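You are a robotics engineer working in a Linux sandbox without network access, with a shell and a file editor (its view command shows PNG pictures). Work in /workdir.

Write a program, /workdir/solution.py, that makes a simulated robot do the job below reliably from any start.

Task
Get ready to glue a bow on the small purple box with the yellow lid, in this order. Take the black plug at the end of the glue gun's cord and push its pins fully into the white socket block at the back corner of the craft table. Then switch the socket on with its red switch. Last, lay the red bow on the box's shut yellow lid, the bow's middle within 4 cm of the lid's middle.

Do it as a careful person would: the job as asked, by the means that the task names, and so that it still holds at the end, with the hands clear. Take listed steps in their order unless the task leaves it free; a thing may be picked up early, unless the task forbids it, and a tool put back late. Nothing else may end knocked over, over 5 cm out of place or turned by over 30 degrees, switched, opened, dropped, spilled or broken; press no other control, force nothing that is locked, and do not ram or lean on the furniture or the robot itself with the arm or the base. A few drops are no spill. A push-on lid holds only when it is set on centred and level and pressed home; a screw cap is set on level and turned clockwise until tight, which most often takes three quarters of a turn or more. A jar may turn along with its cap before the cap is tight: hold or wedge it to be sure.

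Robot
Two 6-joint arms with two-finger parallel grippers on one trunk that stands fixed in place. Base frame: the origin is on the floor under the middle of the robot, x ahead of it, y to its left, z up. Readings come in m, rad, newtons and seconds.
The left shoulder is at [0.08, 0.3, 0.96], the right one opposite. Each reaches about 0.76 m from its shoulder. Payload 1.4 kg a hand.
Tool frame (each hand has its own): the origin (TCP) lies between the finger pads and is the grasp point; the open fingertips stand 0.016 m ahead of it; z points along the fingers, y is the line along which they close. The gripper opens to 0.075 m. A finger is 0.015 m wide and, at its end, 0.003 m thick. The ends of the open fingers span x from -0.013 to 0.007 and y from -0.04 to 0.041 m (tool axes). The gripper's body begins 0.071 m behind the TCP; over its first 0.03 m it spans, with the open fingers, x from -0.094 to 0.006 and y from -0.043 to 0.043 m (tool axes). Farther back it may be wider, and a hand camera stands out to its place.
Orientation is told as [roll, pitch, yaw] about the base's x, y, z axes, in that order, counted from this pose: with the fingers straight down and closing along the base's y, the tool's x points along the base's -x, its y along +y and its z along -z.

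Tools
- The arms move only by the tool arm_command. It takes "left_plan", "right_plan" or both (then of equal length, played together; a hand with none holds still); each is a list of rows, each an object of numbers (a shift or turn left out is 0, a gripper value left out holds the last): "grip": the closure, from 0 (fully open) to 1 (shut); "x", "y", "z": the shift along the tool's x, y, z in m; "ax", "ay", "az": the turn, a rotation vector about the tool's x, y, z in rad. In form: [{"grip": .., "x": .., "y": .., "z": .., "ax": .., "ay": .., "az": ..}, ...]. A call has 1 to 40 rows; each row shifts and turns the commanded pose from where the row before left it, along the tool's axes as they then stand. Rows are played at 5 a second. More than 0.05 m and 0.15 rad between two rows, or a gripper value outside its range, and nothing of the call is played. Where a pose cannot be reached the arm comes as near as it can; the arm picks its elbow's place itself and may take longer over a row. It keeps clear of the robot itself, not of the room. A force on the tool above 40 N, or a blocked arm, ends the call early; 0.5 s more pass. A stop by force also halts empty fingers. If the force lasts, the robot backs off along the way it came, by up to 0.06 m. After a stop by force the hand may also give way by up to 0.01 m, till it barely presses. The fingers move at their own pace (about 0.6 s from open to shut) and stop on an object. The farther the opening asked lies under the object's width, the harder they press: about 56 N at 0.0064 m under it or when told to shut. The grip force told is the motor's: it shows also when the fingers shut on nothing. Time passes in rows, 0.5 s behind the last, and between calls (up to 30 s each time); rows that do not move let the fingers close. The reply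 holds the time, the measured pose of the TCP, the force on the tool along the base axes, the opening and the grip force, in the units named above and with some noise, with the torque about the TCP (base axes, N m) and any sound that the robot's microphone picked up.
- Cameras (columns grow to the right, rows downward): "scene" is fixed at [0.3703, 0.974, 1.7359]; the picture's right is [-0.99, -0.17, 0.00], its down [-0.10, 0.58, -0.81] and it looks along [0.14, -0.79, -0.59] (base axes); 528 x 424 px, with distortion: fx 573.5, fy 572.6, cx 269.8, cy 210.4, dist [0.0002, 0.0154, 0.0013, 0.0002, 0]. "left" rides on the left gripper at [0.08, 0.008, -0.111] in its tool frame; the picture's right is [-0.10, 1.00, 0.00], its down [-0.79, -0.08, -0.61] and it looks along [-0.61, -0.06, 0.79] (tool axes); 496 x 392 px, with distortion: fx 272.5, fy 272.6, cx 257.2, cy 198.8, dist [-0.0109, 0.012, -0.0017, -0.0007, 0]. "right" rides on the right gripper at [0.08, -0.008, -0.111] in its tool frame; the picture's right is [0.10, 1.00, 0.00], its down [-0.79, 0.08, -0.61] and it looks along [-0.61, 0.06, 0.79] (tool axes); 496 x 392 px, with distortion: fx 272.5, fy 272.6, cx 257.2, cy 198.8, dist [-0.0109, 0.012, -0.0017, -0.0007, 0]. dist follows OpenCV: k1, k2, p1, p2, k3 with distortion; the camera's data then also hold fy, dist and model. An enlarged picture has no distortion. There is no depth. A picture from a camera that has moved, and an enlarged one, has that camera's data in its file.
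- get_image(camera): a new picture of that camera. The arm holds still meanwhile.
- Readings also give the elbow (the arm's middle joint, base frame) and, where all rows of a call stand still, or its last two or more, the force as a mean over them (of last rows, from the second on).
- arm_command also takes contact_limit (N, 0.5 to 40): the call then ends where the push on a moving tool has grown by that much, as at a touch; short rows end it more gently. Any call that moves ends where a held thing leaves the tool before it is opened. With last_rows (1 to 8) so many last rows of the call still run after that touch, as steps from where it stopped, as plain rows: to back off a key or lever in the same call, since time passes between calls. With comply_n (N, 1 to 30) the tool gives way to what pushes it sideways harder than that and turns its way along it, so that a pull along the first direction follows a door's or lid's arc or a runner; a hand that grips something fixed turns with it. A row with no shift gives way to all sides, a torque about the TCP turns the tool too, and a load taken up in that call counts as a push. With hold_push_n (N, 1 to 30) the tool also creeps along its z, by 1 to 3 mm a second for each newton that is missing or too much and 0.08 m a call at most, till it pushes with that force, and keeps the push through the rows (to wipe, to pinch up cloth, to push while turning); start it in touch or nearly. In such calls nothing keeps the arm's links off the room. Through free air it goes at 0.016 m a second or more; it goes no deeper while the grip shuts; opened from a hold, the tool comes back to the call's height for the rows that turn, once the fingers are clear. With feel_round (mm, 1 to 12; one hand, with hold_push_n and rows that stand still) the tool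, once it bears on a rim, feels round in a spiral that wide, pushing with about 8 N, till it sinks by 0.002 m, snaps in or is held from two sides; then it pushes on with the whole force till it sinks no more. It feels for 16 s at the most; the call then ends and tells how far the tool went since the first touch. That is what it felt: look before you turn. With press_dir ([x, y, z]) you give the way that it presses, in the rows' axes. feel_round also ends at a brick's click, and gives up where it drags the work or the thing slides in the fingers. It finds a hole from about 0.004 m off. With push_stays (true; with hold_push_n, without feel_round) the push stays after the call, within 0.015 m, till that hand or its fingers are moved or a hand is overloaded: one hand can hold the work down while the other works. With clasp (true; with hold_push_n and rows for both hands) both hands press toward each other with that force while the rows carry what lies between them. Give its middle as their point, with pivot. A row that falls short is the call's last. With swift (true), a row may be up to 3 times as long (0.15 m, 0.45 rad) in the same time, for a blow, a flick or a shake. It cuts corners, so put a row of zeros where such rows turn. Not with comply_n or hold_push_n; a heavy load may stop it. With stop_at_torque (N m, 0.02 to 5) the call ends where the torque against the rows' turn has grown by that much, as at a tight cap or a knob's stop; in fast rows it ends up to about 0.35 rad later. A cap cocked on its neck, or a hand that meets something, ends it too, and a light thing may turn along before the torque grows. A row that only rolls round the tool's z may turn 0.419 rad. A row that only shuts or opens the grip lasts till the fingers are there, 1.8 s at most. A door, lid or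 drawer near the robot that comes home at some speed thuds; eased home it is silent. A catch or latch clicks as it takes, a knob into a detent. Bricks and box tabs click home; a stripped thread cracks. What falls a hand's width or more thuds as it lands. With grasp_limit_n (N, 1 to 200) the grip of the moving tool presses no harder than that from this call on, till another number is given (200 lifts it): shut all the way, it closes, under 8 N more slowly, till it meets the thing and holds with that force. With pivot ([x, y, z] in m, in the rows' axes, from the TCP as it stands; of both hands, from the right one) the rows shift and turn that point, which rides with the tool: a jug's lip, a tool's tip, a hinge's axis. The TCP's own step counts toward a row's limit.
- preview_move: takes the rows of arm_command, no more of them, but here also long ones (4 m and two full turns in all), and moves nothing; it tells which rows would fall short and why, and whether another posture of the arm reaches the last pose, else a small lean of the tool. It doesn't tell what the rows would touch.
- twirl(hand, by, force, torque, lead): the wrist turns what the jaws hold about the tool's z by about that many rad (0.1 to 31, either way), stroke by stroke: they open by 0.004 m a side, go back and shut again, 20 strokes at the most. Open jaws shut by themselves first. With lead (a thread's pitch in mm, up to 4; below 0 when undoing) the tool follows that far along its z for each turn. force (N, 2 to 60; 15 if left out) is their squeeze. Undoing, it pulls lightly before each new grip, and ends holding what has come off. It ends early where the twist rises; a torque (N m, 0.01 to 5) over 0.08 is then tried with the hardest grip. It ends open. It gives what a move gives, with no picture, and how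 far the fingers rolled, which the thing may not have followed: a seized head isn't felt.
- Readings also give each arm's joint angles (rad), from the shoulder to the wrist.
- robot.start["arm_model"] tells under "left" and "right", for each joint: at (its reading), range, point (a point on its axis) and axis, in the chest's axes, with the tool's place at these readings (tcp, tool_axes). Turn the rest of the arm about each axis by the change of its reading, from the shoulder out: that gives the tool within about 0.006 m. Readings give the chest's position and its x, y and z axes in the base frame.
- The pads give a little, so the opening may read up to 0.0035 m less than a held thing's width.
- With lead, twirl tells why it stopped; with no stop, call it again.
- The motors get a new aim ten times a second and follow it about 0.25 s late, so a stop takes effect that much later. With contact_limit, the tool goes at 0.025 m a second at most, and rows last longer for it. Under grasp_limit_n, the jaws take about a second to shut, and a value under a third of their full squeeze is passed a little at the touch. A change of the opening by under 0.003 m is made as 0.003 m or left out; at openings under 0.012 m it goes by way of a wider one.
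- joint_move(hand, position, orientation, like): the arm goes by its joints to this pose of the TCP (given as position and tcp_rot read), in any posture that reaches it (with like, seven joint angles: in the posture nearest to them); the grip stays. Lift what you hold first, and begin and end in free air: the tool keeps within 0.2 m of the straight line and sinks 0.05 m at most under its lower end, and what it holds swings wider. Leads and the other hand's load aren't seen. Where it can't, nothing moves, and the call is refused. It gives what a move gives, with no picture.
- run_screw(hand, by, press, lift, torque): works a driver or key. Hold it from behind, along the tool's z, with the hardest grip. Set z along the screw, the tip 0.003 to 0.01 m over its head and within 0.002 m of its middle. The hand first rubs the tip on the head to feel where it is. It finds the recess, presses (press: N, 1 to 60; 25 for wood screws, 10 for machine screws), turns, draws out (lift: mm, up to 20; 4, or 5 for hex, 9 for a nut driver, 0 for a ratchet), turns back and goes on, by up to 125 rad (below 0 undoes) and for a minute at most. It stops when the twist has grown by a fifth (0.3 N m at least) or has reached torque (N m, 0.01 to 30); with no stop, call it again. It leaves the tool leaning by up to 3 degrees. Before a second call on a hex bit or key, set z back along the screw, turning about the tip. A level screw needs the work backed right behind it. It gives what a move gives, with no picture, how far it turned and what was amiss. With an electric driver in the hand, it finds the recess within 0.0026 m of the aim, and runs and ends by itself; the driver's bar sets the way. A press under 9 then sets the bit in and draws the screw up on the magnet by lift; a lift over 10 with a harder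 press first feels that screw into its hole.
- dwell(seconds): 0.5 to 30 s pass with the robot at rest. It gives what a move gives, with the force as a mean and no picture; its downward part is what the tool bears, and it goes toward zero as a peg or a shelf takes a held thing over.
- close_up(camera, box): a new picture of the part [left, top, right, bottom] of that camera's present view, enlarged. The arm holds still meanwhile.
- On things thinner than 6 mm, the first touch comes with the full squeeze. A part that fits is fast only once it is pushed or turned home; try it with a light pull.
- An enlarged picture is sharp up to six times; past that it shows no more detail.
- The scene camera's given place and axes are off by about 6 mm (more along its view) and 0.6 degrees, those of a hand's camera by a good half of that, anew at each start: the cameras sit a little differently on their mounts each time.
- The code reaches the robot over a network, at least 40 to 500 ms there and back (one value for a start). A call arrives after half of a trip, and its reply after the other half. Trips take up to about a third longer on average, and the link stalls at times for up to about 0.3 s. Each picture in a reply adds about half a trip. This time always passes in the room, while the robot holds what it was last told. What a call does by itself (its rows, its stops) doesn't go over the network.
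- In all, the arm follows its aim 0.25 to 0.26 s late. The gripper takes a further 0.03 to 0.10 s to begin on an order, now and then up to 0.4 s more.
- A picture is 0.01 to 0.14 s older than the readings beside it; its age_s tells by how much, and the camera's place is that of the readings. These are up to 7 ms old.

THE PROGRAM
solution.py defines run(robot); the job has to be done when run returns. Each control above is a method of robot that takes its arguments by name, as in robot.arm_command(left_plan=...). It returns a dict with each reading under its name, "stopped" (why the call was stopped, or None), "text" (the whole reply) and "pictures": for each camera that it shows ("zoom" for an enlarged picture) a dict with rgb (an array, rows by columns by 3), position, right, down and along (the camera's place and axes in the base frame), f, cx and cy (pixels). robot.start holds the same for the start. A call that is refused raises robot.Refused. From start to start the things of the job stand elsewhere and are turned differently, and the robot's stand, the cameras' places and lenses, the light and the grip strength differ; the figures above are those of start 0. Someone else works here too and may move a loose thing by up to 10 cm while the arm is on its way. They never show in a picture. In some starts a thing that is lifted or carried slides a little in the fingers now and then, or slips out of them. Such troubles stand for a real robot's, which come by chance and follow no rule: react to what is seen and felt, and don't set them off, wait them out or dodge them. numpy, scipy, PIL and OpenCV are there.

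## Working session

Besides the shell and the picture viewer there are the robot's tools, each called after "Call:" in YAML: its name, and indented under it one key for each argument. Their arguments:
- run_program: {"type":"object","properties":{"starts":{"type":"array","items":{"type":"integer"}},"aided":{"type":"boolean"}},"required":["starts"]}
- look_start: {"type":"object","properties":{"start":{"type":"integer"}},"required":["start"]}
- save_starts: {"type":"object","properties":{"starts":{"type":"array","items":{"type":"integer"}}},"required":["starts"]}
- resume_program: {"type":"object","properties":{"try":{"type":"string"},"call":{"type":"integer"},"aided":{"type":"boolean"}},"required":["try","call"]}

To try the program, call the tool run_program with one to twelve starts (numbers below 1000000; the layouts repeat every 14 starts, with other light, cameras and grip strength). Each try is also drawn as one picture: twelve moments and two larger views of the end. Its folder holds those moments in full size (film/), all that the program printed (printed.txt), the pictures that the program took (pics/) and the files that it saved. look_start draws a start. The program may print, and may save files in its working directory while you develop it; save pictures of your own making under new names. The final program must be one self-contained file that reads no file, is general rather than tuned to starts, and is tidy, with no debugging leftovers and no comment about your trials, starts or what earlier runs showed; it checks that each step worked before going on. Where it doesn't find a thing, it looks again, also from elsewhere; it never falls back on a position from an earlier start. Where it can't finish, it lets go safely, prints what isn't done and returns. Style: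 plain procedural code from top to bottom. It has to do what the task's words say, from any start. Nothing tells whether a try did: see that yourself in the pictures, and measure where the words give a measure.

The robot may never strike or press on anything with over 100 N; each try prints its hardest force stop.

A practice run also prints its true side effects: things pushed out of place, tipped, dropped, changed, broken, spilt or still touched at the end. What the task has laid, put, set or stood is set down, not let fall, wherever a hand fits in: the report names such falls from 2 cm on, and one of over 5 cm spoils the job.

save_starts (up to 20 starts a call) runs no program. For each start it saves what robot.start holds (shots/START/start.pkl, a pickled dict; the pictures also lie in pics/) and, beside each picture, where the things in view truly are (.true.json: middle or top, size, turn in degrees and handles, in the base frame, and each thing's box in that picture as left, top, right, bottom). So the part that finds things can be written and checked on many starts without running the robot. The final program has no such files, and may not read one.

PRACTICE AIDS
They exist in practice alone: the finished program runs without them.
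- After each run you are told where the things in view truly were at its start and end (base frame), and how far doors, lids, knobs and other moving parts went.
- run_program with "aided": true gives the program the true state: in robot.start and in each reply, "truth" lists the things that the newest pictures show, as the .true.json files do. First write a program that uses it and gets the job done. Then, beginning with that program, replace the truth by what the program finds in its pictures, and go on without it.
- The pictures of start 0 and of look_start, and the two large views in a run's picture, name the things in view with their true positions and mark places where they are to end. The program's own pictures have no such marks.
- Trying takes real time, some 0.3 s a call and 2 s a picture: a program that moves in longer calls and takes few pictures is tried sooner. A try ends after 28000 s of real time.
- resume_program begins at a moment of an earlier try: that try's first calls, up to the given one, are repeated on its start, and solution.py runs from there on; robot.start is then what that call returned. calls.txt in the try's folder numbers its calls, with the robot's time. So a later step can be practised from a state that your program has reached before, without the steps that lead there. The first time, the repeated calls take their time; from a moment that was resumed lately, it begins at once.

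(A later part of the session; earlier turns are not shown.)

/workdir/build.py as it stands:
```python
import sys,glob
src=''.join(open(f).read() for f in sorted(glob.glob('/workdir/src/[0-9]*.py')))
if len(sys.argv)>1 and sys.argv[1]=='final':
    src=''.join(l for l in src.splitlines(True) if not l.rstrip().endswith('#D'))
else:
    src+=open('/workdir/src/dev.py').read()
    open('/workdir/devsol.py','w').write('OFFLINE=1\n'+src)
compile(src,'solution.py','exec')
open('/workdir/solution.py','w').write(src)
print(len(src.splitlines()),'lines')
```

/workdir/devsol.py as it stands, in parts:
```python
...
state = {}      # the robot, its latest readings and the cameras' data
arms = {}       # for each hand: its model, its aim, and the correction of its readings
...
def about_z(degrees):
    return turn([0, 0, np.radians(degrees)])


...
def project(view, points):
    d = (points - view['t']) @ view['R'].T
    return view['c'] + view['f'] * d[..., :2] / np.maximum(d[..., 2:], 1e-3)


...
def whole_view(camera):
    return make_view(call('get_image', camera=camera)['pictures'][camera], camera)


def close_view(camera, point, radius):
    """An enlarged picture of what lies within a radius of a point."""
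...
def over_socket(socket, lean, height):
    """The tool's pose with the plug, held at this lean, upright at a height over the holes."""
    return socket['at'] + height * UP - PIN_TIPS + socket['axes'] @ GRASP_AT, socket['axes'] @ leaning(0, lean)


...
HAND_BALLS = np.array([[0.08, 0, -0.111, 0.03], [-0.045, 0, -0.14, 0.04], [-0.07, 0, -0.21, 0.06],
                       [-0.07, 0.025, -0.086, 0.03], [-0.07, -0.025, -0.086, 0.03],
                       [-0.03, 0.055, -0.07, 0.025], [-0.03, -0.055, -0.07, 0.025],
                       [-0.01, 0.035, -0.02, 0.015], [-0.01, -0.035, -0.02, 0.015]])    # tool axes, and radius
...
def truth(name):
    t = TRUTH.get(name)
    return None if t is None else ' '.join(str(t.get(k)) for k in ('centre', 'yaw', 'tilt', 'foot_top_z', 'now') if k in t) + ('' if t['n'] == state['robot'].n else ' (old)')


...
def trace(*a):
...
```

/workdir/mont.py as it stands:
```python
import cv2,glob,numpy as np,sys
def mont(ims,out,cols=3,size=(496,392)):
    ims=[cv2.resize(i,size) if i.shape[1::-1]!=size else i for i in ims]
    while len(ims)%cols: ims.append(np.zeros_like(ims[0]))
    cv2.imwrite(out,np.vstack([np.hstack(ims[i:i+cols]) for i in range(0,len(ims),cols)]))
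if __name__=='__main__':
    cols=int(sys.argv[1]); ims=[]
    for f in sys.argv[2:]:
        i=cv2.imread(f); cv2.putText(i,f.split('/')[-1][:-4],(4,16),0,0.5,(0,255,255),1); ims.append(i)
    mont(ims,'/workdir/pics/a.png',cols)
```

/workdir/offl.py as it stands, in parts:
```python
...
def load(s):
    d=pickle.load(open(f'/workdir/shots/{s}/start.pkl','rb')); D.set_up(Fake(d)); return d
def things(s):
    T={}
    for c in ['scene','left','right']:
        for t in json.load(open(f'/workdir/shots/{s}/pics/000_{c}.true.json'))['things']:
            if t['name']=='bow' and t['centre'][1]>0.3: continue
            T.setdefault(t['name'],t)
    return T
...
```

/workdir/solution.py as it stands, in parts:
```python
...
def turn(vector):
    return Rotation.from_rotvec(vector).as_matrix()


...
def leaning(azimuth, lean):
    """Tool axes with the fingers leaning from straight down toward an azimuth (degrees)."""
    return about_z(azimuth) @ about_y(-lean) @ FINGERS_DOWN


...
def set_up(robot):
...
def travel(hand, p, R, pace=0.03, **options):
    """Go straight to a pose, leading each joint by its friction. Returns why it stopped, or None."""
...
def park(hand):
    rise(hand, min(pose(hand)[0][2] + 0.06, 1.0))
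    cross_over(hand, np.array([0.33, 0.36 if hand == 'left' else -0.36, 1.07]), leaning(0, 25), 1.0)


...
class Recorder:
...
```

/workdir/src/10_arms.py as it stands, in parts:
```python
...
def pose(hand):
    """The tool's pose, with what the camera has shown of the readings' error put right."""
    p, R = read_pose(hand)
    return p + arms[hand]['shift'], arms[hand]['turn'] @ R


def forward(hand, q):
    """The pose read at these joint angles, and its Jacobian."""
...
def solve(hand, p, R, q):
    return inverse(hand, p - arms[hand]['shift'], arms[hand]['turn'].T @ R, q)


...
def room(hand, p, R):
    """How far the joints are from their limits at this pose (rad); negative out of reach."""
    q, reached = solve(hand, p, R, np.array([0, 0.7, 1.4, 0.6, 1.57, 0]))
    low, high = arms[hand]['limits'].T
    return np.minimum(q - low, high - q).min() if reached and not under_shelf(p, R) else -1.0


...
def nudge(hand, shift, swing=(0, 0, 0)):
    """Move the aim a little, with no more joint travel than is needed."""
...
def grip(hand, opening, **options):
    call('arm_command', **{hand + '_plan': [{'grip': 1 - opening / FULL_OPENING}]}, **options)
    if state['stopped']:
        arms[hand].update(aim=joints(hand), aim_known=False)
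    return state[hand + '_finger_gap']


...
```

View /workdir/pics/a.png

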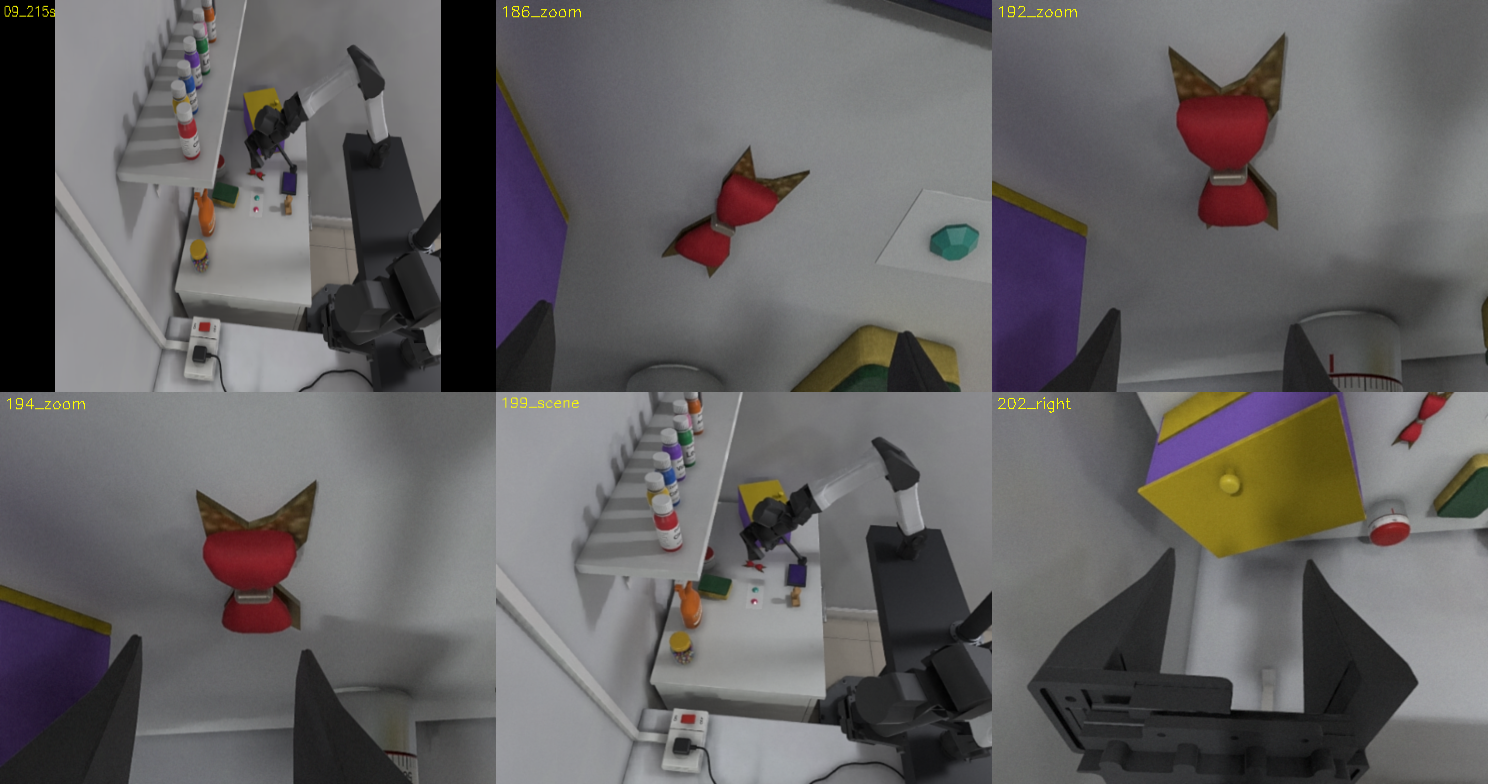

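```bash
cd /workdir && cat resume.py; python3 - <<'EOF'
import pickle,numpy as np,json
P=pickle.load(open('runs/018_start57/probes.pkl','rb'))
for p in P:
    if p['n']>150:
        t=p['truth']['keepsake box']; print(p['n'],p['fn'],t['n'],t['centre'],t['yaw'], p['truth']['rubber stamp']['centre'],p['truth']['ink pad']['centre'])
print(P[-1]['truth']['keepsake box']);print(P[-1]['truth']['keepsake box lid']); print(P[-1]['truth']['ink pad'])
EOF
```

```text
"""resume.py RUN N  < body  : solution.py whose run() restores the state at probe call N and runs body"""
import sys,pickle,base64,zlib,subprocess,re,numpy as np
run,n=sys.argv[1],int(sys.argv[2])
subprocess.run(['python3','build.py'])
P=pickle.load(open(f'runs/{run}/probes.pkl','rb'))
ps=[p for p in P if p['n']<=n]
socket=[p['a'][0] for p in ps if p['fn']=='fit_socket']
pl=[p for p in ps if p['fn']=='fit_plug']
import glob,json
cams={}
for c in ('left','right','scene'):
    import cv2
    j=json.load(open(f'runs/{run}/pics/000_{c}.json')); im=cv2.imread(f'runs/{run}/pics/000_{c}.png')
    d=pickle.load(open(f"shots/{int(run.split('start')[1])%14}/start.pkl",'rb'))['pictures'][c]
    d=dict(d,rgb=im*0); d.update({k:j[k] for k in d if k in j}); cams[c]=d
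print('arms from call',ps[-1]['n'])
blob=base64.b64encode(zlib.compress(pickle.dumps(dict(arms=ps[-1]['arms'],socket=socket[-1] if socket else None,cams=cams,plug=(pl[-1]['out'][0],{k:v for k,v in pl[-1]['view'].items() if k!='rgb'}) if pl else None)))).decode()
body=''.join('        '+l for l in sys.stdin)
s=open('solution.py').read()+f'''
def run(robot):
    import base64, zlib
    globals()['VERBOSE'] = True
    robot = Recorder(robot); robot.n = {n}
    B = pickle.loads(zlib.decompress(base64.b64decode("{blob}")))
    state.update(robot.start, robot=robot, cameras=B['cams']); arms.update(B['arms']); socket = B['socket']
    call('dwell', seconds=0.5)
    if B['plug']:
        (c, A), v = B['plug']; p, R = tool_of(v); held = (R.T @ (c - p), R.T @ A)
    try:
{body}
    except GiveUp as reason:
        print('not done:', reason)
    finally:
        robot.save()
'''
compile(s,'s','exec'); open('solution.py','w').write(s)
151 see_lid 151 [0.54, -0.414, 0.882] -71.0 [0.42, -0.1, 0.851] [0.415, -0.2, 0.827]
153 see_lid 153 [0.54, -0.414, 0.882] -71.0 [0.42, -0.1, 0.851] [0.415, -0.2, 0.827]
153 fit_lid 153 [0.54, -0.414, 0.882] -71.0 [0.42, -0.1, 0.851] [0.415, -0.2, 0.827]
153 see_bow 153 [0.54, -0.414, 0.882] -71.0 [0.42, -0.1, 0.851] [0.415, -0.2, 0.827]
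155 see_bow 155 [0.54, -0.414, 0.882] -71.0 [0.42, -0.1, 0.851] [0.415, -0.2, 0.827]
158 see_bow 158 [0.54, -0.414, 0.882] -71.0 [0.42, -0.1, 0.851] [0.415, -0.2, 0.827]
163 see_bow 163 [0.54, -0.414, 0.882] -71.0 [0.42, -0.1, 0.851] [0.415, -0.2, 0.827]
165 see_bow 165 [0.54, -0.414, 0.882] -71.0 [0.42, -0.1, 0.851] [0.415, -0.2, 0.827]
170 see_lid 170 [0.539, -0.423, 0.882] -71.0 [0.42, -0.1, 0.851] [0.415, -0.2, 0.827]
173 see_lid 173 [0.539, -0.423, 0.882] -71.0 [0.42, -0.1, 0.851] [0.415, -0.2, 0.827]
173 fit_lid 173 [0.539, -0.423, 0.882] -71.0 [0.42, -0.1, 0.851] [0.415, -0.2, 0.827]
173 see_bow 173 [0.539, -0.423, 0.882] -71.0 [0.42, -0.1, 0.851] [0.415, -0.2, 0.827]
175 see_bow 175 [0.539, -0.423, 0.882] -71.0 [0.42, -0.1, 0.851] [0.415, -0.2, 0.827]
178 see_bow 178 [0.539, -0.423, 0.882] -71.0 [0.42, -0.1, 0.851] [0.415, -0.2, 0.827]
183 see_bow 183 [0.539, -0.423, 0.882] -71.0 [0.42, -0.1, 0.851] [0.415, -0.2, 0.827]
185 see_bow 185 [0.539, -0.423, 0.882] -71.0 [0.42, -0.1, 0.851] [0.415, -0.2, 0.827]
194 see_bow 194 [0.539, -0.423, 0.882] -71.0 [0.42, -0.1, 0.851] [0.415, -0.2, 0.827]
210 see_bow 210 [0.539, -0.423, 0.882] -71.0 [0.42, -0.1, 0.851] [0.415, -0.2, 0.827]
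214 see_lid 214 [0.539, -0.423, 0.882] -71.0 [0.42, -0.1, 0.851] [0.415, -0.2, 0.827]
214 fit_lid 214 [0.539, -0.423, 0.882] -71.0 [0.42, -0.1, 0.851] [0.415, -0.2, 0.827]
216 see_lid 216 [0.539, -0.423, 0.882] -71.0 [0.42, -0.1, 0.851] [0.415, -0.2, 0.827]
216 fit_lid 216 [0.539, -0.423, 0.882] -71.0 [0.42, -0.1, 0.851] [0.415, -0.2, 0.827]
234 see_lid 234 [0.539, -0.427, 0.882] -71.0 [0.42, -0.1, 0.851] [0.415, -0.2, 0.827]
236 see_lid 236 [0.539, -0.427, 0.882] -71.0 [0.42, -0.1, 0.851] [0.415, -0.2, 0.827]
236 fit_lid 236 [0.539, -0.427, 0.882] -71.0 [0.42, -0.1, 0.851] [0.415, -0.2, 0.827]
236 see_bow 236 [0.539, -0.427, 0.882] -71.0 [0.42, -0.1, 0.851] [0.415, -0.2, 0.827]
{'name': 'keepsake box', 'centre': [0.539, -0.427, 0.882], 'size': [0.2, 0.14, 0.125], 'yaw': -71.0, 'tilt': 0, 'foot_top_z': [0.82, 0.945], 'n': 236}
{'name': 'keepsake box lid', 'centre': [0.536, -0.429, 0.948], 'handles': [[0.487, -0.445, 0.967]], 'moves': 'turns', 'axis': [-0.32, 0.95, 0.0], 'pivot': [0.606, -0.405, 0.946], 'now': -0.0, 'shut_open': [0.0, 110.0], 'n': 236}
{'name': 'ink pad', 'centre': [0.415, -0.2, 0.827], 'size': [0.09, 0.06, 0.014], 'yaw': -93.0, 'tilt': 0, 'foot_top_z': [0.82, 0.834], 'n': 236}
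```

```bash
cd /workdir && grep -n "stop" runs/018_start58/trace.txt | cut -c1-220; python3 resume.py 018_start57 165 <<'EOF'
trace('f', state['right_force'], state['right_joint angles'], state['right_elbow'], pose('right')[0])
p, R = pose('right')
for k in range(6):
    s = nudge('right', [0.0005, 0.0003, -0.004])
    whole_view('scene')
    trace('f', s, state['right_force'], state['right_ft_torque'], pose('right')[0], truth('keepsake box'))
whole_view('right')
close_view('scene', pose('right')[0] + [0, -0.03, 0.08], 0.15)
grip('right', 0.073)
whole_view('scene')
trace('f', state['right_force'], state['right_ft_torque'], pose('right')[0], truth('keepsake box'))
EOF
```

```text
44:#56 stop left stopped in row 9 (left hand): the arm was blocked; the commanded pose is now the measured one
47:#57 stop left stopped in row 10 (left hand): the force on the tool passed its limit at 40 N (the readings are from after the stop); the commanded pose is now the measured one
1296 lines
arms from call 165
```

Call:
resume_program:
  try: "018_start57"
  call: 165
  aided: true

```text
start 57: the program ran to its end; ended at 223 s after 17 calls; force stops 0; side effects: none; picture: runs/019_start57/film.png
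truly, at the start (base frame, m): glue gun plug middle [0.454, 0.136, 0.841], turned -95.0 degrees; table socket middle [0.68, 0.35, 0.791], turned -90.0 degrees; socket switch middle [0.68, 0.282, 0.803], turned to -11.0 degrees (shut -11.0, open 11.0); bow middle [0.556, -0.231, 0.825], turned -18.0 degrees; keepsake box middle [0.54, -0.414, 0.882], turned -71.0 degrees; ink pad middle [0.415, -0.2, 0.827], turned -93.0 degrees; glue gun cord middle [0.274, 0.381, 0.774]; hot glue stick middle [0.54, 0.47, 0.867], slid to 0.0 (shut 0.0, open 0.049); rubber stamp middle [0.42, -0.1, 0.851], turned -82.0 degrees; keepsake box drawer middle [0.523, -0.42, 0.842], slid to 0.0 (shut 0.0, open 0.095); keepsake box lid middle [0.536, -0.415, 0.948], turned to -0.0 degrees (shut 0.0, open 110.0); glue gun middle [0.54, 0.554, 0.815], turned 90.0 degrees; top craft chest drawer middle [0.502, -0.18, 0.697], slid to 0.0 (shut 0.0, open 0.353); glue gun trigger middle [0.54, 0.547, 0.807], turned to -0.0 degrees (shut 0.0, open 24.0); stick-on gem middle [0.545, -0.13, 0.825], turned -90.0 degrees; backing card middle [0.545, -0.107, 0.82], turned -90.0 degrees
truly, at the end (base frame, m): glue gun plug middle [0.68, 0.35, 0.805], turned -90.0 degrees; table socket middle [0.68, 0.35, 0.791], turned -90.0 degrees; socket switch middle [0.68, 0.282, 0.803], turned to 11.0 degrees (shut -11.0, open 11.0); bow middle [0.556, -0.231, 0.825], turned -18.0 degrees; keepsake box middle [0.542, -0.42, 0.882], turned -72.0 degrees; stick-on gem middle [0.545, -0.13, 0.825], turned -90.0 degrees; backing card middle [0.545, -0.107, 0.82], turned -90.0 degrees; stick-on gem middle [0.545, -0.085, 0.825], turned -90.0 degrees; ink pad middle [0.415, -0.2, 0.827], turned -93.0 degrees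; sponge middle [0.67, -0.12, 0.836]; kitchen timer middle [0.72, -0.23, 0.837], turned -90.0 degrees; dial middle [0.72, -0.23, 0.868], turned to 0.0 degrees (shut 0.0, open 355.0); top craft chest drawer middle [0.502, -0.18, 0.697], slid to 0.0 (shut 0.0, open 0.353); rubber stamp middle [0.42, -0.1, 0.851], turned -82.0 degrees; keepsake box lid middle [0.538, -0.421, 0.948], turned to -0.0 degrees (shut 0.0, open 110.0); small spray bottle middle [0.72, 0.0, 0.932], turned -90.0 degrees
truly, parts that move: socket switch turns from -11 (shut) to 11 (open) degrees: -11 at the start, -11 to 11 on the way, 11 at the end; hot glue stick slides from 0 (shut) to 49 (open) mm: 0 at the start, 0 to 0 on the way, 0 at the end; keepsake box drawer slides from 0 (shut) to 95 (open) mm: 0 at the start, 0 to 0 on the way, 0 at the end; keepsake box lid turns from 0 (shut) to 110 (open) degrees: -0 at the start, -0 to -0 on the way, -0 at the end; top craft chest drawer slides from 0 (shut) to 353 (open) mm: 0 at the start, 0 to 0 on the way, 0 at the end; glue gun trigger turns from 0 (shut) to 24 (open) degrees: -0 at the start, -0 to -0 on the way, -0 at the end; small spray bottle trigger turns from 0 (shut) to 20 (open) degrees: -0 at the start, -0 to -0 on the way, -0 at the end; dial turns from 0 (shut) to 355 (open) degrees: 0 at the start, 0 to 0 on the way, 0 at the end
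#166 f [-0.1, 1.0, 2.5] [0.202, 0.651, 0.0, 1.564, 0.41, 1.977, 0.545] [0.2361, -0.2639, 1.17] [0.555 -0.244 0.864]
#168 f None [-0.2, 1.1, 3.2] [-0.07, 0.01, -0.05] [0.556 -0.244 0.864] [0.541, -0.414, 0.882] -71.0 0 [0.82, 0.945]
#170 f None [-2.6, 0.5, 4.1] [-0.14, -0.02, -0.09] [0.560 -0.244 0.863] [0.541, -0.414, 0.882] -72.0 0 [0.82, 0.945]
#172 f None [-1.1, 1.1, 4.5] [-0.14, -0.18, -0.07] [0.561 -0.244 0.862] [0.542, -0.414, 0.882] -72.0 0 [0.82, 0.945]
#174 f None [-1.3, 0.1, 5.0] [-0.2, -0.16, -0.1] [0.565 -0.244 0.862] [0.543, -0.414, 0.883] -72.0 1 [0.82, 0.946]
#176 f None [-2.3, 0.1, 5.5] [-0.27, -0.19, -0.09] [0.567 -0.244 0.861] [0.543, -0.414, 0.883] -72.0 1 [0.82, 0.947]
#178 f None [-5.5, -1.1, 3.0] [-0.08, 0.01, -0.05] [0.561 -0.244 0.845] [0.543, -0.414, 0.882] -72.0 0 [0.82, 0.945]
#182 f [-3.2, 1.5, 3.5] [-0.16, -0.03, -0.04] [0.564 -0.238 0.846] [0.542, -0.42, 0.882] -72.0 0 [0.82, 0.945]
```

```bash
cd /workdir && ls runs/019_start57/pics | tail -12; python3 mont.py 2 $(ls runs/019_start57/pics/*_right.png | tail -1) $(ls runs/019_start57/pics/*_zoom.png | tail -1)
```

```text
205_scene.json
205_scene.png
207_scene.json
207_scene.png
209_scene.json
209_scene.png
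210_right.json
210_right.png
211_zoom.json
211_zoom.png
213_scene.json
213_scene.png
```

View /workdir/pics/a.png

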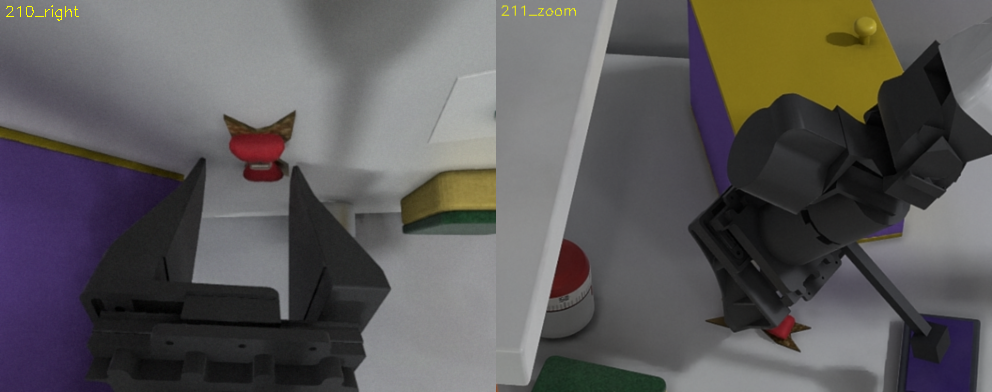

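```bash
cd /workdir && python3 build.py && cat >> solution.py <<'EOF'

def run(robot):
    robot = Recorder(robot)
    set_up(robot)
    park('right'); park('left')
    out = []
    cam = np.array(robot.start['pictures']['scene']['position'])
    for k, (p, R) in enumerate([([0.33, -0.05, 1.05], leaning(0, 0)), ([0.33, -0.05, 1.05], leaning(90, 0)), ([0.33, -0.05, 1.05], leaning(90, 30)), ([0.33, -0.05, 1.05], turn([-0.55, 0, 0]) @ leaning(0, 0))]):
        travel('right', np.array(p), R)
        for gap in (0.075, 0.048):
            grip('right', gap)
            p, R = pose('right')
            v = close_view('scene', p + R @ [-0.02, 0, -0.09], 0.14)
            out.append(dict(view=dict(v, rgb=v['rgb'].astype(np.uint8)), p=p, R=R, gap=gap))
    pickle.dump(out, open('hand.pkl', 'wb'))
EOF
```

```text
1296 lines
```

Call:
run_program:
  starts: [0]
  aided: true

```text
start 0: the program ran to its end; ended at 33 s after 28 calls; force stops 0; side effects: none; picture: runs/020_start0/film.png
truly, at the start (base frame, m): glue gun plug middle [0.576, 0.032, 0.841], turned -101.0 degrees; table socket middle [0.68, 0.35, 0.791], turned -90.0 degrees; socket switch middle [0.68, 0.282, 0.803], turned to -11.0 degrees (shut -11.0, open 11.0); bow middle [0.523, -0.25, 0.825], turned 162.0 degrees; keepsake box middle [0.516, -0.433, 0.882], turned 171.0 degrees; glue gun cord middle [0.324, 0.332, 0.78]; ink pad middle [0.415, -0.2, 0.827], turned -93.0 degrees; hot glue stick middle [0.54, 0.47, 0.867], slid to 0.0 (shut 0.0, open 0.049); rubber stamp middle [0.42, -0.1, 0.851], turned -82.0 degrees; keepsake box drawer middle [0.519, -0.415, 0.842], slid to 0.0 (shut 0.0, open 0.095); keepsake box lid middle [0.517, -0.429, 0.948], turned to -0.0 degrees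 (shut 0.0, open 110.0); glue gun middle [0.54, 0.554, 0.815], turned 90.0 degrees; glue gun trigger middle [0.54, 0.547, 0.807], turned to -0.0 degrees (shut 0.0, open 24.0); top craft chest drawer middle [0.502, -0.18, 0.697], slid to 0.0 (shut 0.0, open 0.353); stick-on gem middle [0.545, -0.13, 0.825], turned -90.0 degrees; backing card middle [0.545, -0.107, 0.82], turned -90.0 degrees
truly, at the end (base frame, m): glue gun plug middle [0.576, 0.032, 0.841], turned -101.0 degrees; table socket middle [0.68, 0.35, 0.791], turned -90.0 degrees; socket switch middle [0.68, 0.282, 0.803], turned to -11.0 degrees (shut -11.0, open 11.0); bow middle [0.523, -0.25, 0.825], turned 162.0 degrees; keepsake box middle [0.516, -0.433, 0.882], turned 171.0 degrees; rubber stamp middle [0.42, -0.1, 0.851], turned -82.0 degrees; ink pad middle [0.415, -0.2, 0.827], turned -93.0 degrees; glue gun cord middle [0.324, 0.332, 0.78]; stick-on gem middle [0.545, -0.085, 0.825], turned -90.0 degrees; backing card middle [0.545, -0.107, 0.82], turned -90.0 degrees; stick-on gem middle [0.545, -0.13, 0.825], turned -90.0 degrees; hot glue stick middle [0.54, 0.47, 0.867], slid to 0.0 (shut 0.0, open 0.049); top craft chest drawer middle [0.502, -0.18, 0.697], slid to 0.0 (shut 0.0, open 0.353); glue gun middle [0.54, 0.554, 0.815], turned 90.0 degrees; glue gun trigger middle [0.54, 0.547, 0.807], turned to -0.0 degrees (shut 0.0, open 24.0); sponge middle [0.67, -0.12, 0.836]
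truly, parts that move: socket switch turns from -11 (shut) to 11 (open) degrees: -11 at the start, -11 to -11 on the way, -11 at the end; hot glue stick slides from 0 (shut) to 49 (open) mm: 0 at the start, 0 to 0 on the way, 0 at the end; keepsake box drawer slides from 0 (shut) to 95 (open) mm: 0 at the start, 0 to 0 on the way, 0 at the end; keepsake box lid turns from 0 (shut) to 110 (open) degrees: -0 at the start, -0 to -0 on the way, -0 at the end; glue gun trigger turns from 0 (shut) to 24 (open) degrees: -0 at the start, -0 to -0 on the way, -0 at the end; top craft chest drawer slides from 0 (shut) to 353 (open) mm: 0 at the start, 0 to 0 on the way, 0 at the end; small spray bottle trigger turns from 0 (shut) to 20 (open) degrees: -0 at the start, -0 to -0 on the way, -0 at the end
```

```bash
cd /workdir && python3 build.py && cat > /tmp/hv.py <<'EOF'
import pickle,numpy as np,cv2
from offl import *
from mont import mont
O=pickle.load(open('runs/020_start0/hand.pkl','rb'))
ims=[]
for o in [O[i] for i in (0,1,3,5,6,7)]:
    v=o['view']; im=cv2.cvtColor(np.clip((v['rgb']/255.)**0.55*255,0,255).astype(np.uint8),cv2.COLOR_RGB2BGR)
    def P(x): return tuple(int(a) for a in D.project(v,o['p']+o['R']@np.array(x,float)))
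    for z in (-0.071,-0.101):
        c=[P([x,y,z]) for x,y in((-0.094,-0.043),(-0.094,0.043),(0.006,0.043),(0.006,-0.043))]
        cv2.polylines(im,[np.array(c)],True,(0,255,255),1)
    for s in (1,-1): cv2.circle(im,P([0,s*o['gap']/2,0.016]),2,(0,0,255),-1)
    for b in D.HAND_BALLS:
        c=o['p']+o['R']@b[:3]; cv2.circle(im,P(b[:3]),int(b[3]*v['f']/((c-v['t'])@v['R'][2])),(0,255,0),1)
    ims.append(im)
mont(ims,'pics/a.png',3,(528,424))
EOF
PYTHONPATH=. python3 /tmp/hv.py
```

```text
1296 linesTraceback (most recent call last):
  File "/tmp/hv.py", line 1, in <module>
    import pickle,numpy as np,cv2
ModuleNotFoundError: No module named 'cv2'
```

View /workdir/pics/a.png

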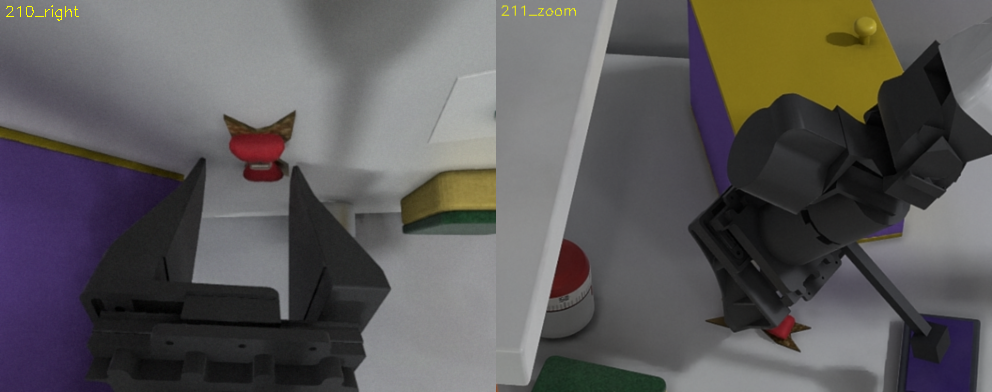

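```bash
cd /workdir && echo "PP=$PYTHONPATH"; PYTHONPATH=.:$PYTHONPATH python3 /tmp/hv.py
```

```text
(no output)
```

View /workdir/pics/a.png

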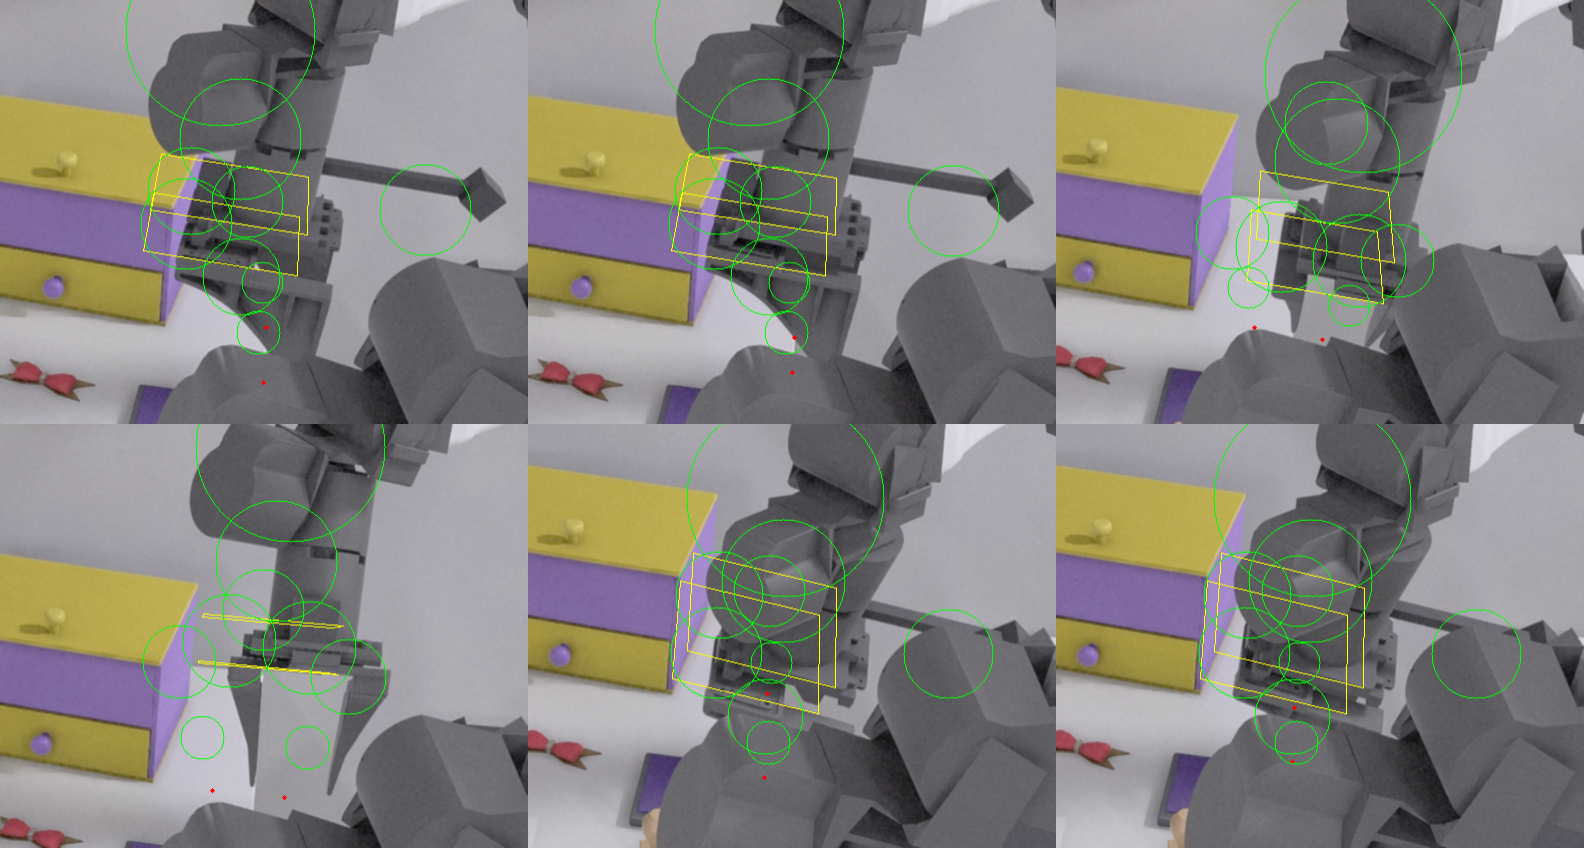

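```bash
cd /workdir
python3 - <<'EOF'
from offl import *
np.set_printoptions(precision=2,suppress=True,linewidth=200)
for s in range(14):
    load(s); T=things(s)
    sk=dict(at=np.r_[T['table socket']['centre'][:2],D.FACE_Z],axes=np.eye(3)); D.state['shelf_x']=sk['at'][0]-0.04
    c=np.r_[T['glue gun plug']['centre'][:2],0.851]; A=D.about_z(T['glue gun plug']['yaw']+90)
    L=list(range(24,55,3))
    print(s,c[:2],T['glue gun plug']['yaw']+90,sk['at'][:2]); print('   socket',np.array([D.room('left',*D.over_socket(sk,l,0.03)) for l in L]))
    for f in (0,180):
        a=A@D.about_z(f); print('   flip',f,np.array([D.room('left',c+a@D.GRASP_AT,a@D.leaning(0,l)) for l in L]))
print(L, D.arms['left']['limits'])
EOF
```

```text
0 [0.58 0.03] -11.0 [0.68 0.35]
   socket [-1.   -1.   -1.   -1.    0.12  0.34  0.5   0.62  0.73  0.82  0.91]
   flip 0 [-1.    0.15  0.36  0.51  0.63  0.74  0.84  0.92  1.    1.07  1.14]
   flip 180 [-1. -1. -1. -1. -1. -1. -1. -1. -1. -1. -1.]
1 [0.45 0.14] -5.0 [0.68 0.35]
   socket [-1.   -1.   -1.   -1.    0.13  0.34  0.5   0.62  0.73  0.82  0.91]
   flip 0 [0.97 1.05 1.12 1.06 0.99 0.93 0.88 0.82 0.77 0.71 0.66]
   flip 180 [-1. -1. -1. -1. -1. -1. -1. -1. -1. -1. -1.]
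2 [0.39 0.03] 62.0 [0.63 0.35]
   socket [0.05 0.31 0.47 0.61 0.72 0.83 0.92 1.   1.08 1.16 1.22]
   flip 0 [ 0.16  0.13  0.1   0.07  0.03 -1.   -1.   -1.   -1.   -1.   -1.  ]
   flip 180 [0.5  0.51 0.51 0.51 0.49 0.47 0.45 0.42 0.39 0.36 0.32]
3 [0.43 0.15] 62.0 [0.63 0.35]
   socket [0.05 0.31 0.47 0.61 0.72 0.83 0.92 1.   1.08 1.16 1.22]
   flip 0 [ 0.48  0.45  0.43 -1.    0.37  0.34  0.31  0.28  0.24  0.2   0.16]
   flip 180 [ 0.25  0.22  0.19  0.16  0.12  0.09  0.05  0.01 -1.   -1.   -1.  ]
4 [0.48 0.12] 164.0 [0.68 0.4 ]
   socket [-1.   -1.   -1.   -1.   -1.    0.24  0.42  0.55  0.67  0.76  0.85]
   flip 0 [-1. -1. -1. -1. -1. -1. -1. -1. -1. -1. -1.]
   flip 180 [0.94 1.03 1.12 1.18 1.11 1.05 0.98 0.92 0.87 0.81 0.76]
5 [0.45 0.14] 253.0 [0.63 0.35]
   socket [0.05 0.31 0.48 0.61 0.72 0.83 0.92 1.01 1.08 1.16 1.22]
   flip 0 [0.47 0.45 0.43 0.4  0.37 0.35 0.32 0.28 0.25 0.21 0.16]
   flip 180 [ 0.25  0.23  0.2   0.17  0.13  0.1   0.06  0.02 -1.   -1.   -1.  ]
6 [0.43 0.05] -34.0 [0.58 0.35]
   socket [0.69 0.8  0.9  0.99 1.07 1.15 1.23 1.27 1.2  1.14 1.08]
   flip 0 [0.97 1.05 1.14 1.12 1.05 0.99 0.93 0.87 0.81 0.75 0.7 ]
   flip 180 [-1. -1. -1. -1. -1. -1. -1. -1. -1. -1. -1.]
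7 [0.54 0.14] 244.0 [0.68 0.4 ]
   socket [-1.   -1.   -1.   -1.   -1.    0.24  0.41  0.55  0.66  0.76  0.85]
   flip 0 [-1. -1. -1. -1. -1. -1. -1. -1. -1. -1. -1.]
   flip 180 [0.18 0.19 0.19 0.18 0.18 0.17 0.16 0.15 0.13 0.1  0.07]
8 [0.42 0.13] -43.0 [0.68 0.35]
   socket [-1.   -1.   -1.   -1.    0.13  0.35  0.5   0.62  0.73  0.82  0.91]
   flip 0 [1.01 1.06 1.   0.94 0.88 0.82 0.77 0.71 0.66 0.61 0.56]
   flip 180 [-1. -1. -1. -1. -1. -1. -1. -1. -1. -1. -1.]
9 [0.42 0.11] 144.0 [0.63 0.35]
   socket [0.05 0.3  0.47 0.61 0.72 0.83 0.92 1.   1.08 1.16 1.22]
   flip 0 [-1. -1. -1. -1. -1. -1. -1. -1. -1. -1. -1.]
   flip 180 [1.02 1.08 1.02 0.96 0.9  0.84 0.78 0.72 0.67 0.61 0.56]
10 [0.52 0.08] -18.0 [0.58 0.4 ]
   socket [0.62 0.74 0.84 0.93 1.02 1.1  1.17 1.25 1.25 1.19 1.13]
   flip 0 [0.79 0.89 0.98 1.07 1.15 1.22 1.27 1.2  1.14 1.08 1.02]
   flip 180 [-1. -1. -1. -1. -1. -1. -1. -1. -1. -1. -1.]
11 [0.54 0.11] 133.0 [0.63 0.35]
   socket [0.05 0.31 0.47 0.61 0.72 0.83 0.92 1.   1.08 1.16 1.22]
   flip 0 [-1. -1. -1. -1. -1. -1. -1. -1. -1. -1. -1.]
   flip 180 [0.73 0.82 0.91 1.   1.08 1.15 1.15 1.13 1.1  1.08 1.05]
12 [0.49 0.01] -72.0 [0.63 0.35]
   socket [0.05 0.3  0.47 0.61 0.72 0.83 0.92 1.   1.08 1.16 1.22]
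   flip 0 [0.63 0.71 0.8  0.88 0.96 1.03 1.01 0.97 0.93 0.89 0.86]
   flip 180 [-1. -1. -1. -1. -1. -1. -1. -1. -1. -1. -1.]
13 [0.46 0.13] 68.0 [0.58 0.4 ]
   socket [0.62 0.74 0.84 0.93 1.02 1.1  1.17 1.25 1.25 1.19 1.13]
   flip 0 [0.35 0.33 0.31 0.28 0.25 0.22 0.19 0.15 0.11 0.07 0.02]
   flip 180 [-1.    0.35  0.33  0.3   0.27  0.24  0.21  0.17  0.13  0.09  0.04]
[24, 27, 30, 33, 36, 39, 42, 45, 48, 51, 54] [[-2.54  2.98]
 [-1.5   2.02]
 [ 0.45  3.01]
 [-1.5   1.5 ]
 [ 0.07  3.07]
 [-2.02  2.02]]
```

```bash
cd /workdir && python3 - <<'EOF'
from offl import *
np.set_printoptions(precision=2,suppress=True,linewidth=200)
load(7)
P=pickle.load(open('runs/018_start63/probes.pkl','rb'))
p=P[-1]; D.arms.update(p['arms']); plug=p['out']; sk=[q['a'][0] for q in P if q['fn']=='fit_socket'][-1]; D.state['shelf_x']=sk['at'][0]-0.04
L=list(range(24,55,3))
print('   socket',np.array([D.room('left',*D.over_socket(sk,l,0.03)) for l in L]))
for f in (0,180):
    a=plug[1]@D.about_z(f); print('   flip',f,np.array([D.room('left',plug[0]+a@D.GRASP_AT,a@D.leaning(0,l)) for l in L]))
print(D.solve('left',plug[0]+a@D.GRASP_AT,a@D.leaning(0,45),np.array([0, 0.7, 1.4, 0.6, 1.57, 0])), a)
# convergence test
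rng=np.random.default_rng(0); load(7); lo,hi=D.arms['left']['limits'].T; bad=0;n=0
import time; t=time.time()
for k in range(3000):
    q=rng.uniform(lo,hi); q[0]=rng.uniform(-1,0.5); q[1]=rng.uniform(0,1.5); q[2]=rng.uniform(0.5,2.2)
    pp,R,_=D.forward('left',q)
    if R[2,2]>-0.55 or not 0.78<pp[2]<1.1: continue
    n+=1
    q2,ok=D.solve('left',pp,R,np.array([0, 0.7, 1.4, 0.6, 1.57, 0]))
    if not ok: bad+=1; print(q,q2)
print(bad,n,time.time()-t)
EOF
```

```text
   socket [-1.   -1.   -1.   -1.   -1.    0.14  0.35  0.5   0.62  0.73  0.82]
   flip 0 [-1. -1. -1. -1. -1. -1. -1. -1. -1. -1. -1.]
   flip 180 [0.13 0.13 0.14 0.13 0.13 0.12 0.11 0.09 0.07 0.04 0.01]
(array([0.49, 1.12, 0.68, 1.4 , 2.36, 1.65]), True) [[ 0.4  -0.92 -0.04]
 [ 0.92  0.4  -0.03]
 [ 0.04 -0.02  1.  ]]
[0.32 0.2  1.79 1.04 2.38 1.29] [0.32 0.2  1.79 1.04 2.38 1.29]
[-0.12  0.04  2.04  0.98  1.07 -1.32] [-0.12  0.04  2.04  0.98  1.07 -1.32]
[-0.79  0.71  1.86  1.04  1.94 -1.54] [-0.79  0.71  1.86  1.04  1.94 -1.54]
[-0.86  0.09  2.19  1.3   0.65  1.99] [-0.63  0.56  3.01 -1.5   0.07 -2.02]
4 375 1.5196504592895508
```

```bash
cd /workdir && python3 - <<'EOF'
from offl import *
T=things(0); print(T['table socket']); print([k for k in T])
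EOF
for s in 43 44 45 46 47 51 53; do echo $s $(ls runs/017_start$s/pics/*.png | tail -3 | xargs -n1 basename); tail -2 runs/017_start$s/trace.txt | cut -c1-200; done; tail -32 runs/017_start43/solution.py; python3 mont.py 4 $(for s in 43 44 45 46 47 51 53; do ls runs/017_start$s/pics/*zoom.png | tail -1; done)
```

```text
{'name': 'table socket', 'centre': [0.68, 0.35, 0.791], 'size': [0.084, 0.084, 0.022], 'yaw': -90.0, 'tilt': 0, 'foot_top_z': [0.78, 0.802], 'box': [146, 377, 201, 422]}
['glue gun plug', 'table socket', 'socket switch', 'bow', 'keepsake box', 'glue gun cord', 'ink pad', 'hot glue stick', 'rubber stamp', 'keepsake box drawer', 'keepsake box lid', 'glue gun', 'glue gun trigger', 'top craft chest drawer', 'stick-on gem', 'backing card']
43 053_scene.png 054_zoom.png 058_zoom.png
#34 grasp 0.000 0.920 [-0.248 -0.574 -0.271] [-0.160 -0.704 0.089] [0.460 0.136 0.853] [0.454, 0.136, 0.841] -95.0 3 [0.819, 0.864]
#35 gap 0.035 57.400
44 044_scene.png 045_zoom.png 048_zoom.png
#28 grasp 0.000 0.870 [0.019 0.372 1.023] [-0.268 -0.089 -0.013] [0.385 0.016 0.852] [0.391, 0.03, 0.841] -28.0 3 [0.819, 0.864]
#29 gap 0.035 54.800
45 052_scene.png 053_zoom.png 056_zoom.png
#35 gap 0.035 56.800
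#39    text: ['heard: thud']
46 061_scene.png 062_zoom.png 065_zoom.png
#42 grasp 0.000 0.800 [0.5 -0.6 1.4] [-0.477 -1.109 0.024] [0.484 0.112 0.855] [0.479, 0.118, 0.841] 74.0 0 [0.82, 0.863]
#43 gap 0.035 58.000
47 057_scene.png 058_zoom.png 061_zoom.png
#39 grasp 0.000 0.860 [-1.012 0.833 0.466] [-0.224 -0.783 -0.377] [0.447 0.142 0.854] [0.445, 0.138, 0.841] 163.0 3 [0.819, 0.864]
#40 gap 0.035 56.500
51 049_scene.png 050_zoom.png 053_zoom.png
#34 grasp 0.000 0.880 [0.108 0.212 0.613] [-0.595 -0.846 0.057] [0.419 0.108 0.853] [0.425, 0.114, 0.841] 54.0 0 [0.82, 0.863]
#35 gap 0.035 53.900
53 055_scene.png 056_zoom.png 059_zoom.png
#38 gap 0.035 54.800
#42    text: ['heard: thud']
if 'OFFLINE' not in globals():
    for _name in ('fit_plug', 'fit_socket', 'see_plug', 'see_holes', 'see_lid', 'fit_lid', 'see_bow', 'rocker_is_on'):
        if _name in globals(): globals()[_name] = probed(globals()[_name])

def run(robot):
    robot = Recorder(robot); globals()['VERBOSE'] = False
    set_up(robot)
    rng = np.random.default_rng(int(abs(robot.start['left_force'][0]) * 1000 + robot.start['pictures']['scene']['f'] * 100))
    try:
        park('right'); park('left')
        socket = find_socket()
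        plug = find_plug()
        axes, lean = choose_grasp(plug, socket)
        held = grasp_plug((plug[0], axes), lean)
        p, R = over_socket(socket, lean, 0.06)
        rise('left', 0.92)
        a, A = pose('left'); b = p + socket['axes'] @ [-0.13, -0.05, 0.045]
        f = rng.uniform(0, 1.6)
        travel('left', a + min(f, 1) * (b - a), turn(min(f, 1) * turn_vector(R @ A.T)) @ A)
        if f > 1: travel('left', b + (f - 1) / 0.6 * (p - b), R)
        grip('left', 0.05)
        print('dropped at', f, pose('left')[0], heading(axes[:, 0]), heard)
        call('dwell', seconds=2)
        rise('left', 1.0); park('left')
        whole_view('scene')
        print(truth('glue gun plug'))
        c = np.array(TRUTH['glue gun plug']['centre'])
        close_view('scene', c, 0.07)
        cross_over('left', *look_pose('left', c, 0.21), 0.97)
        close_view('left', c, 0.07)
    finally:
        robot.save()
```

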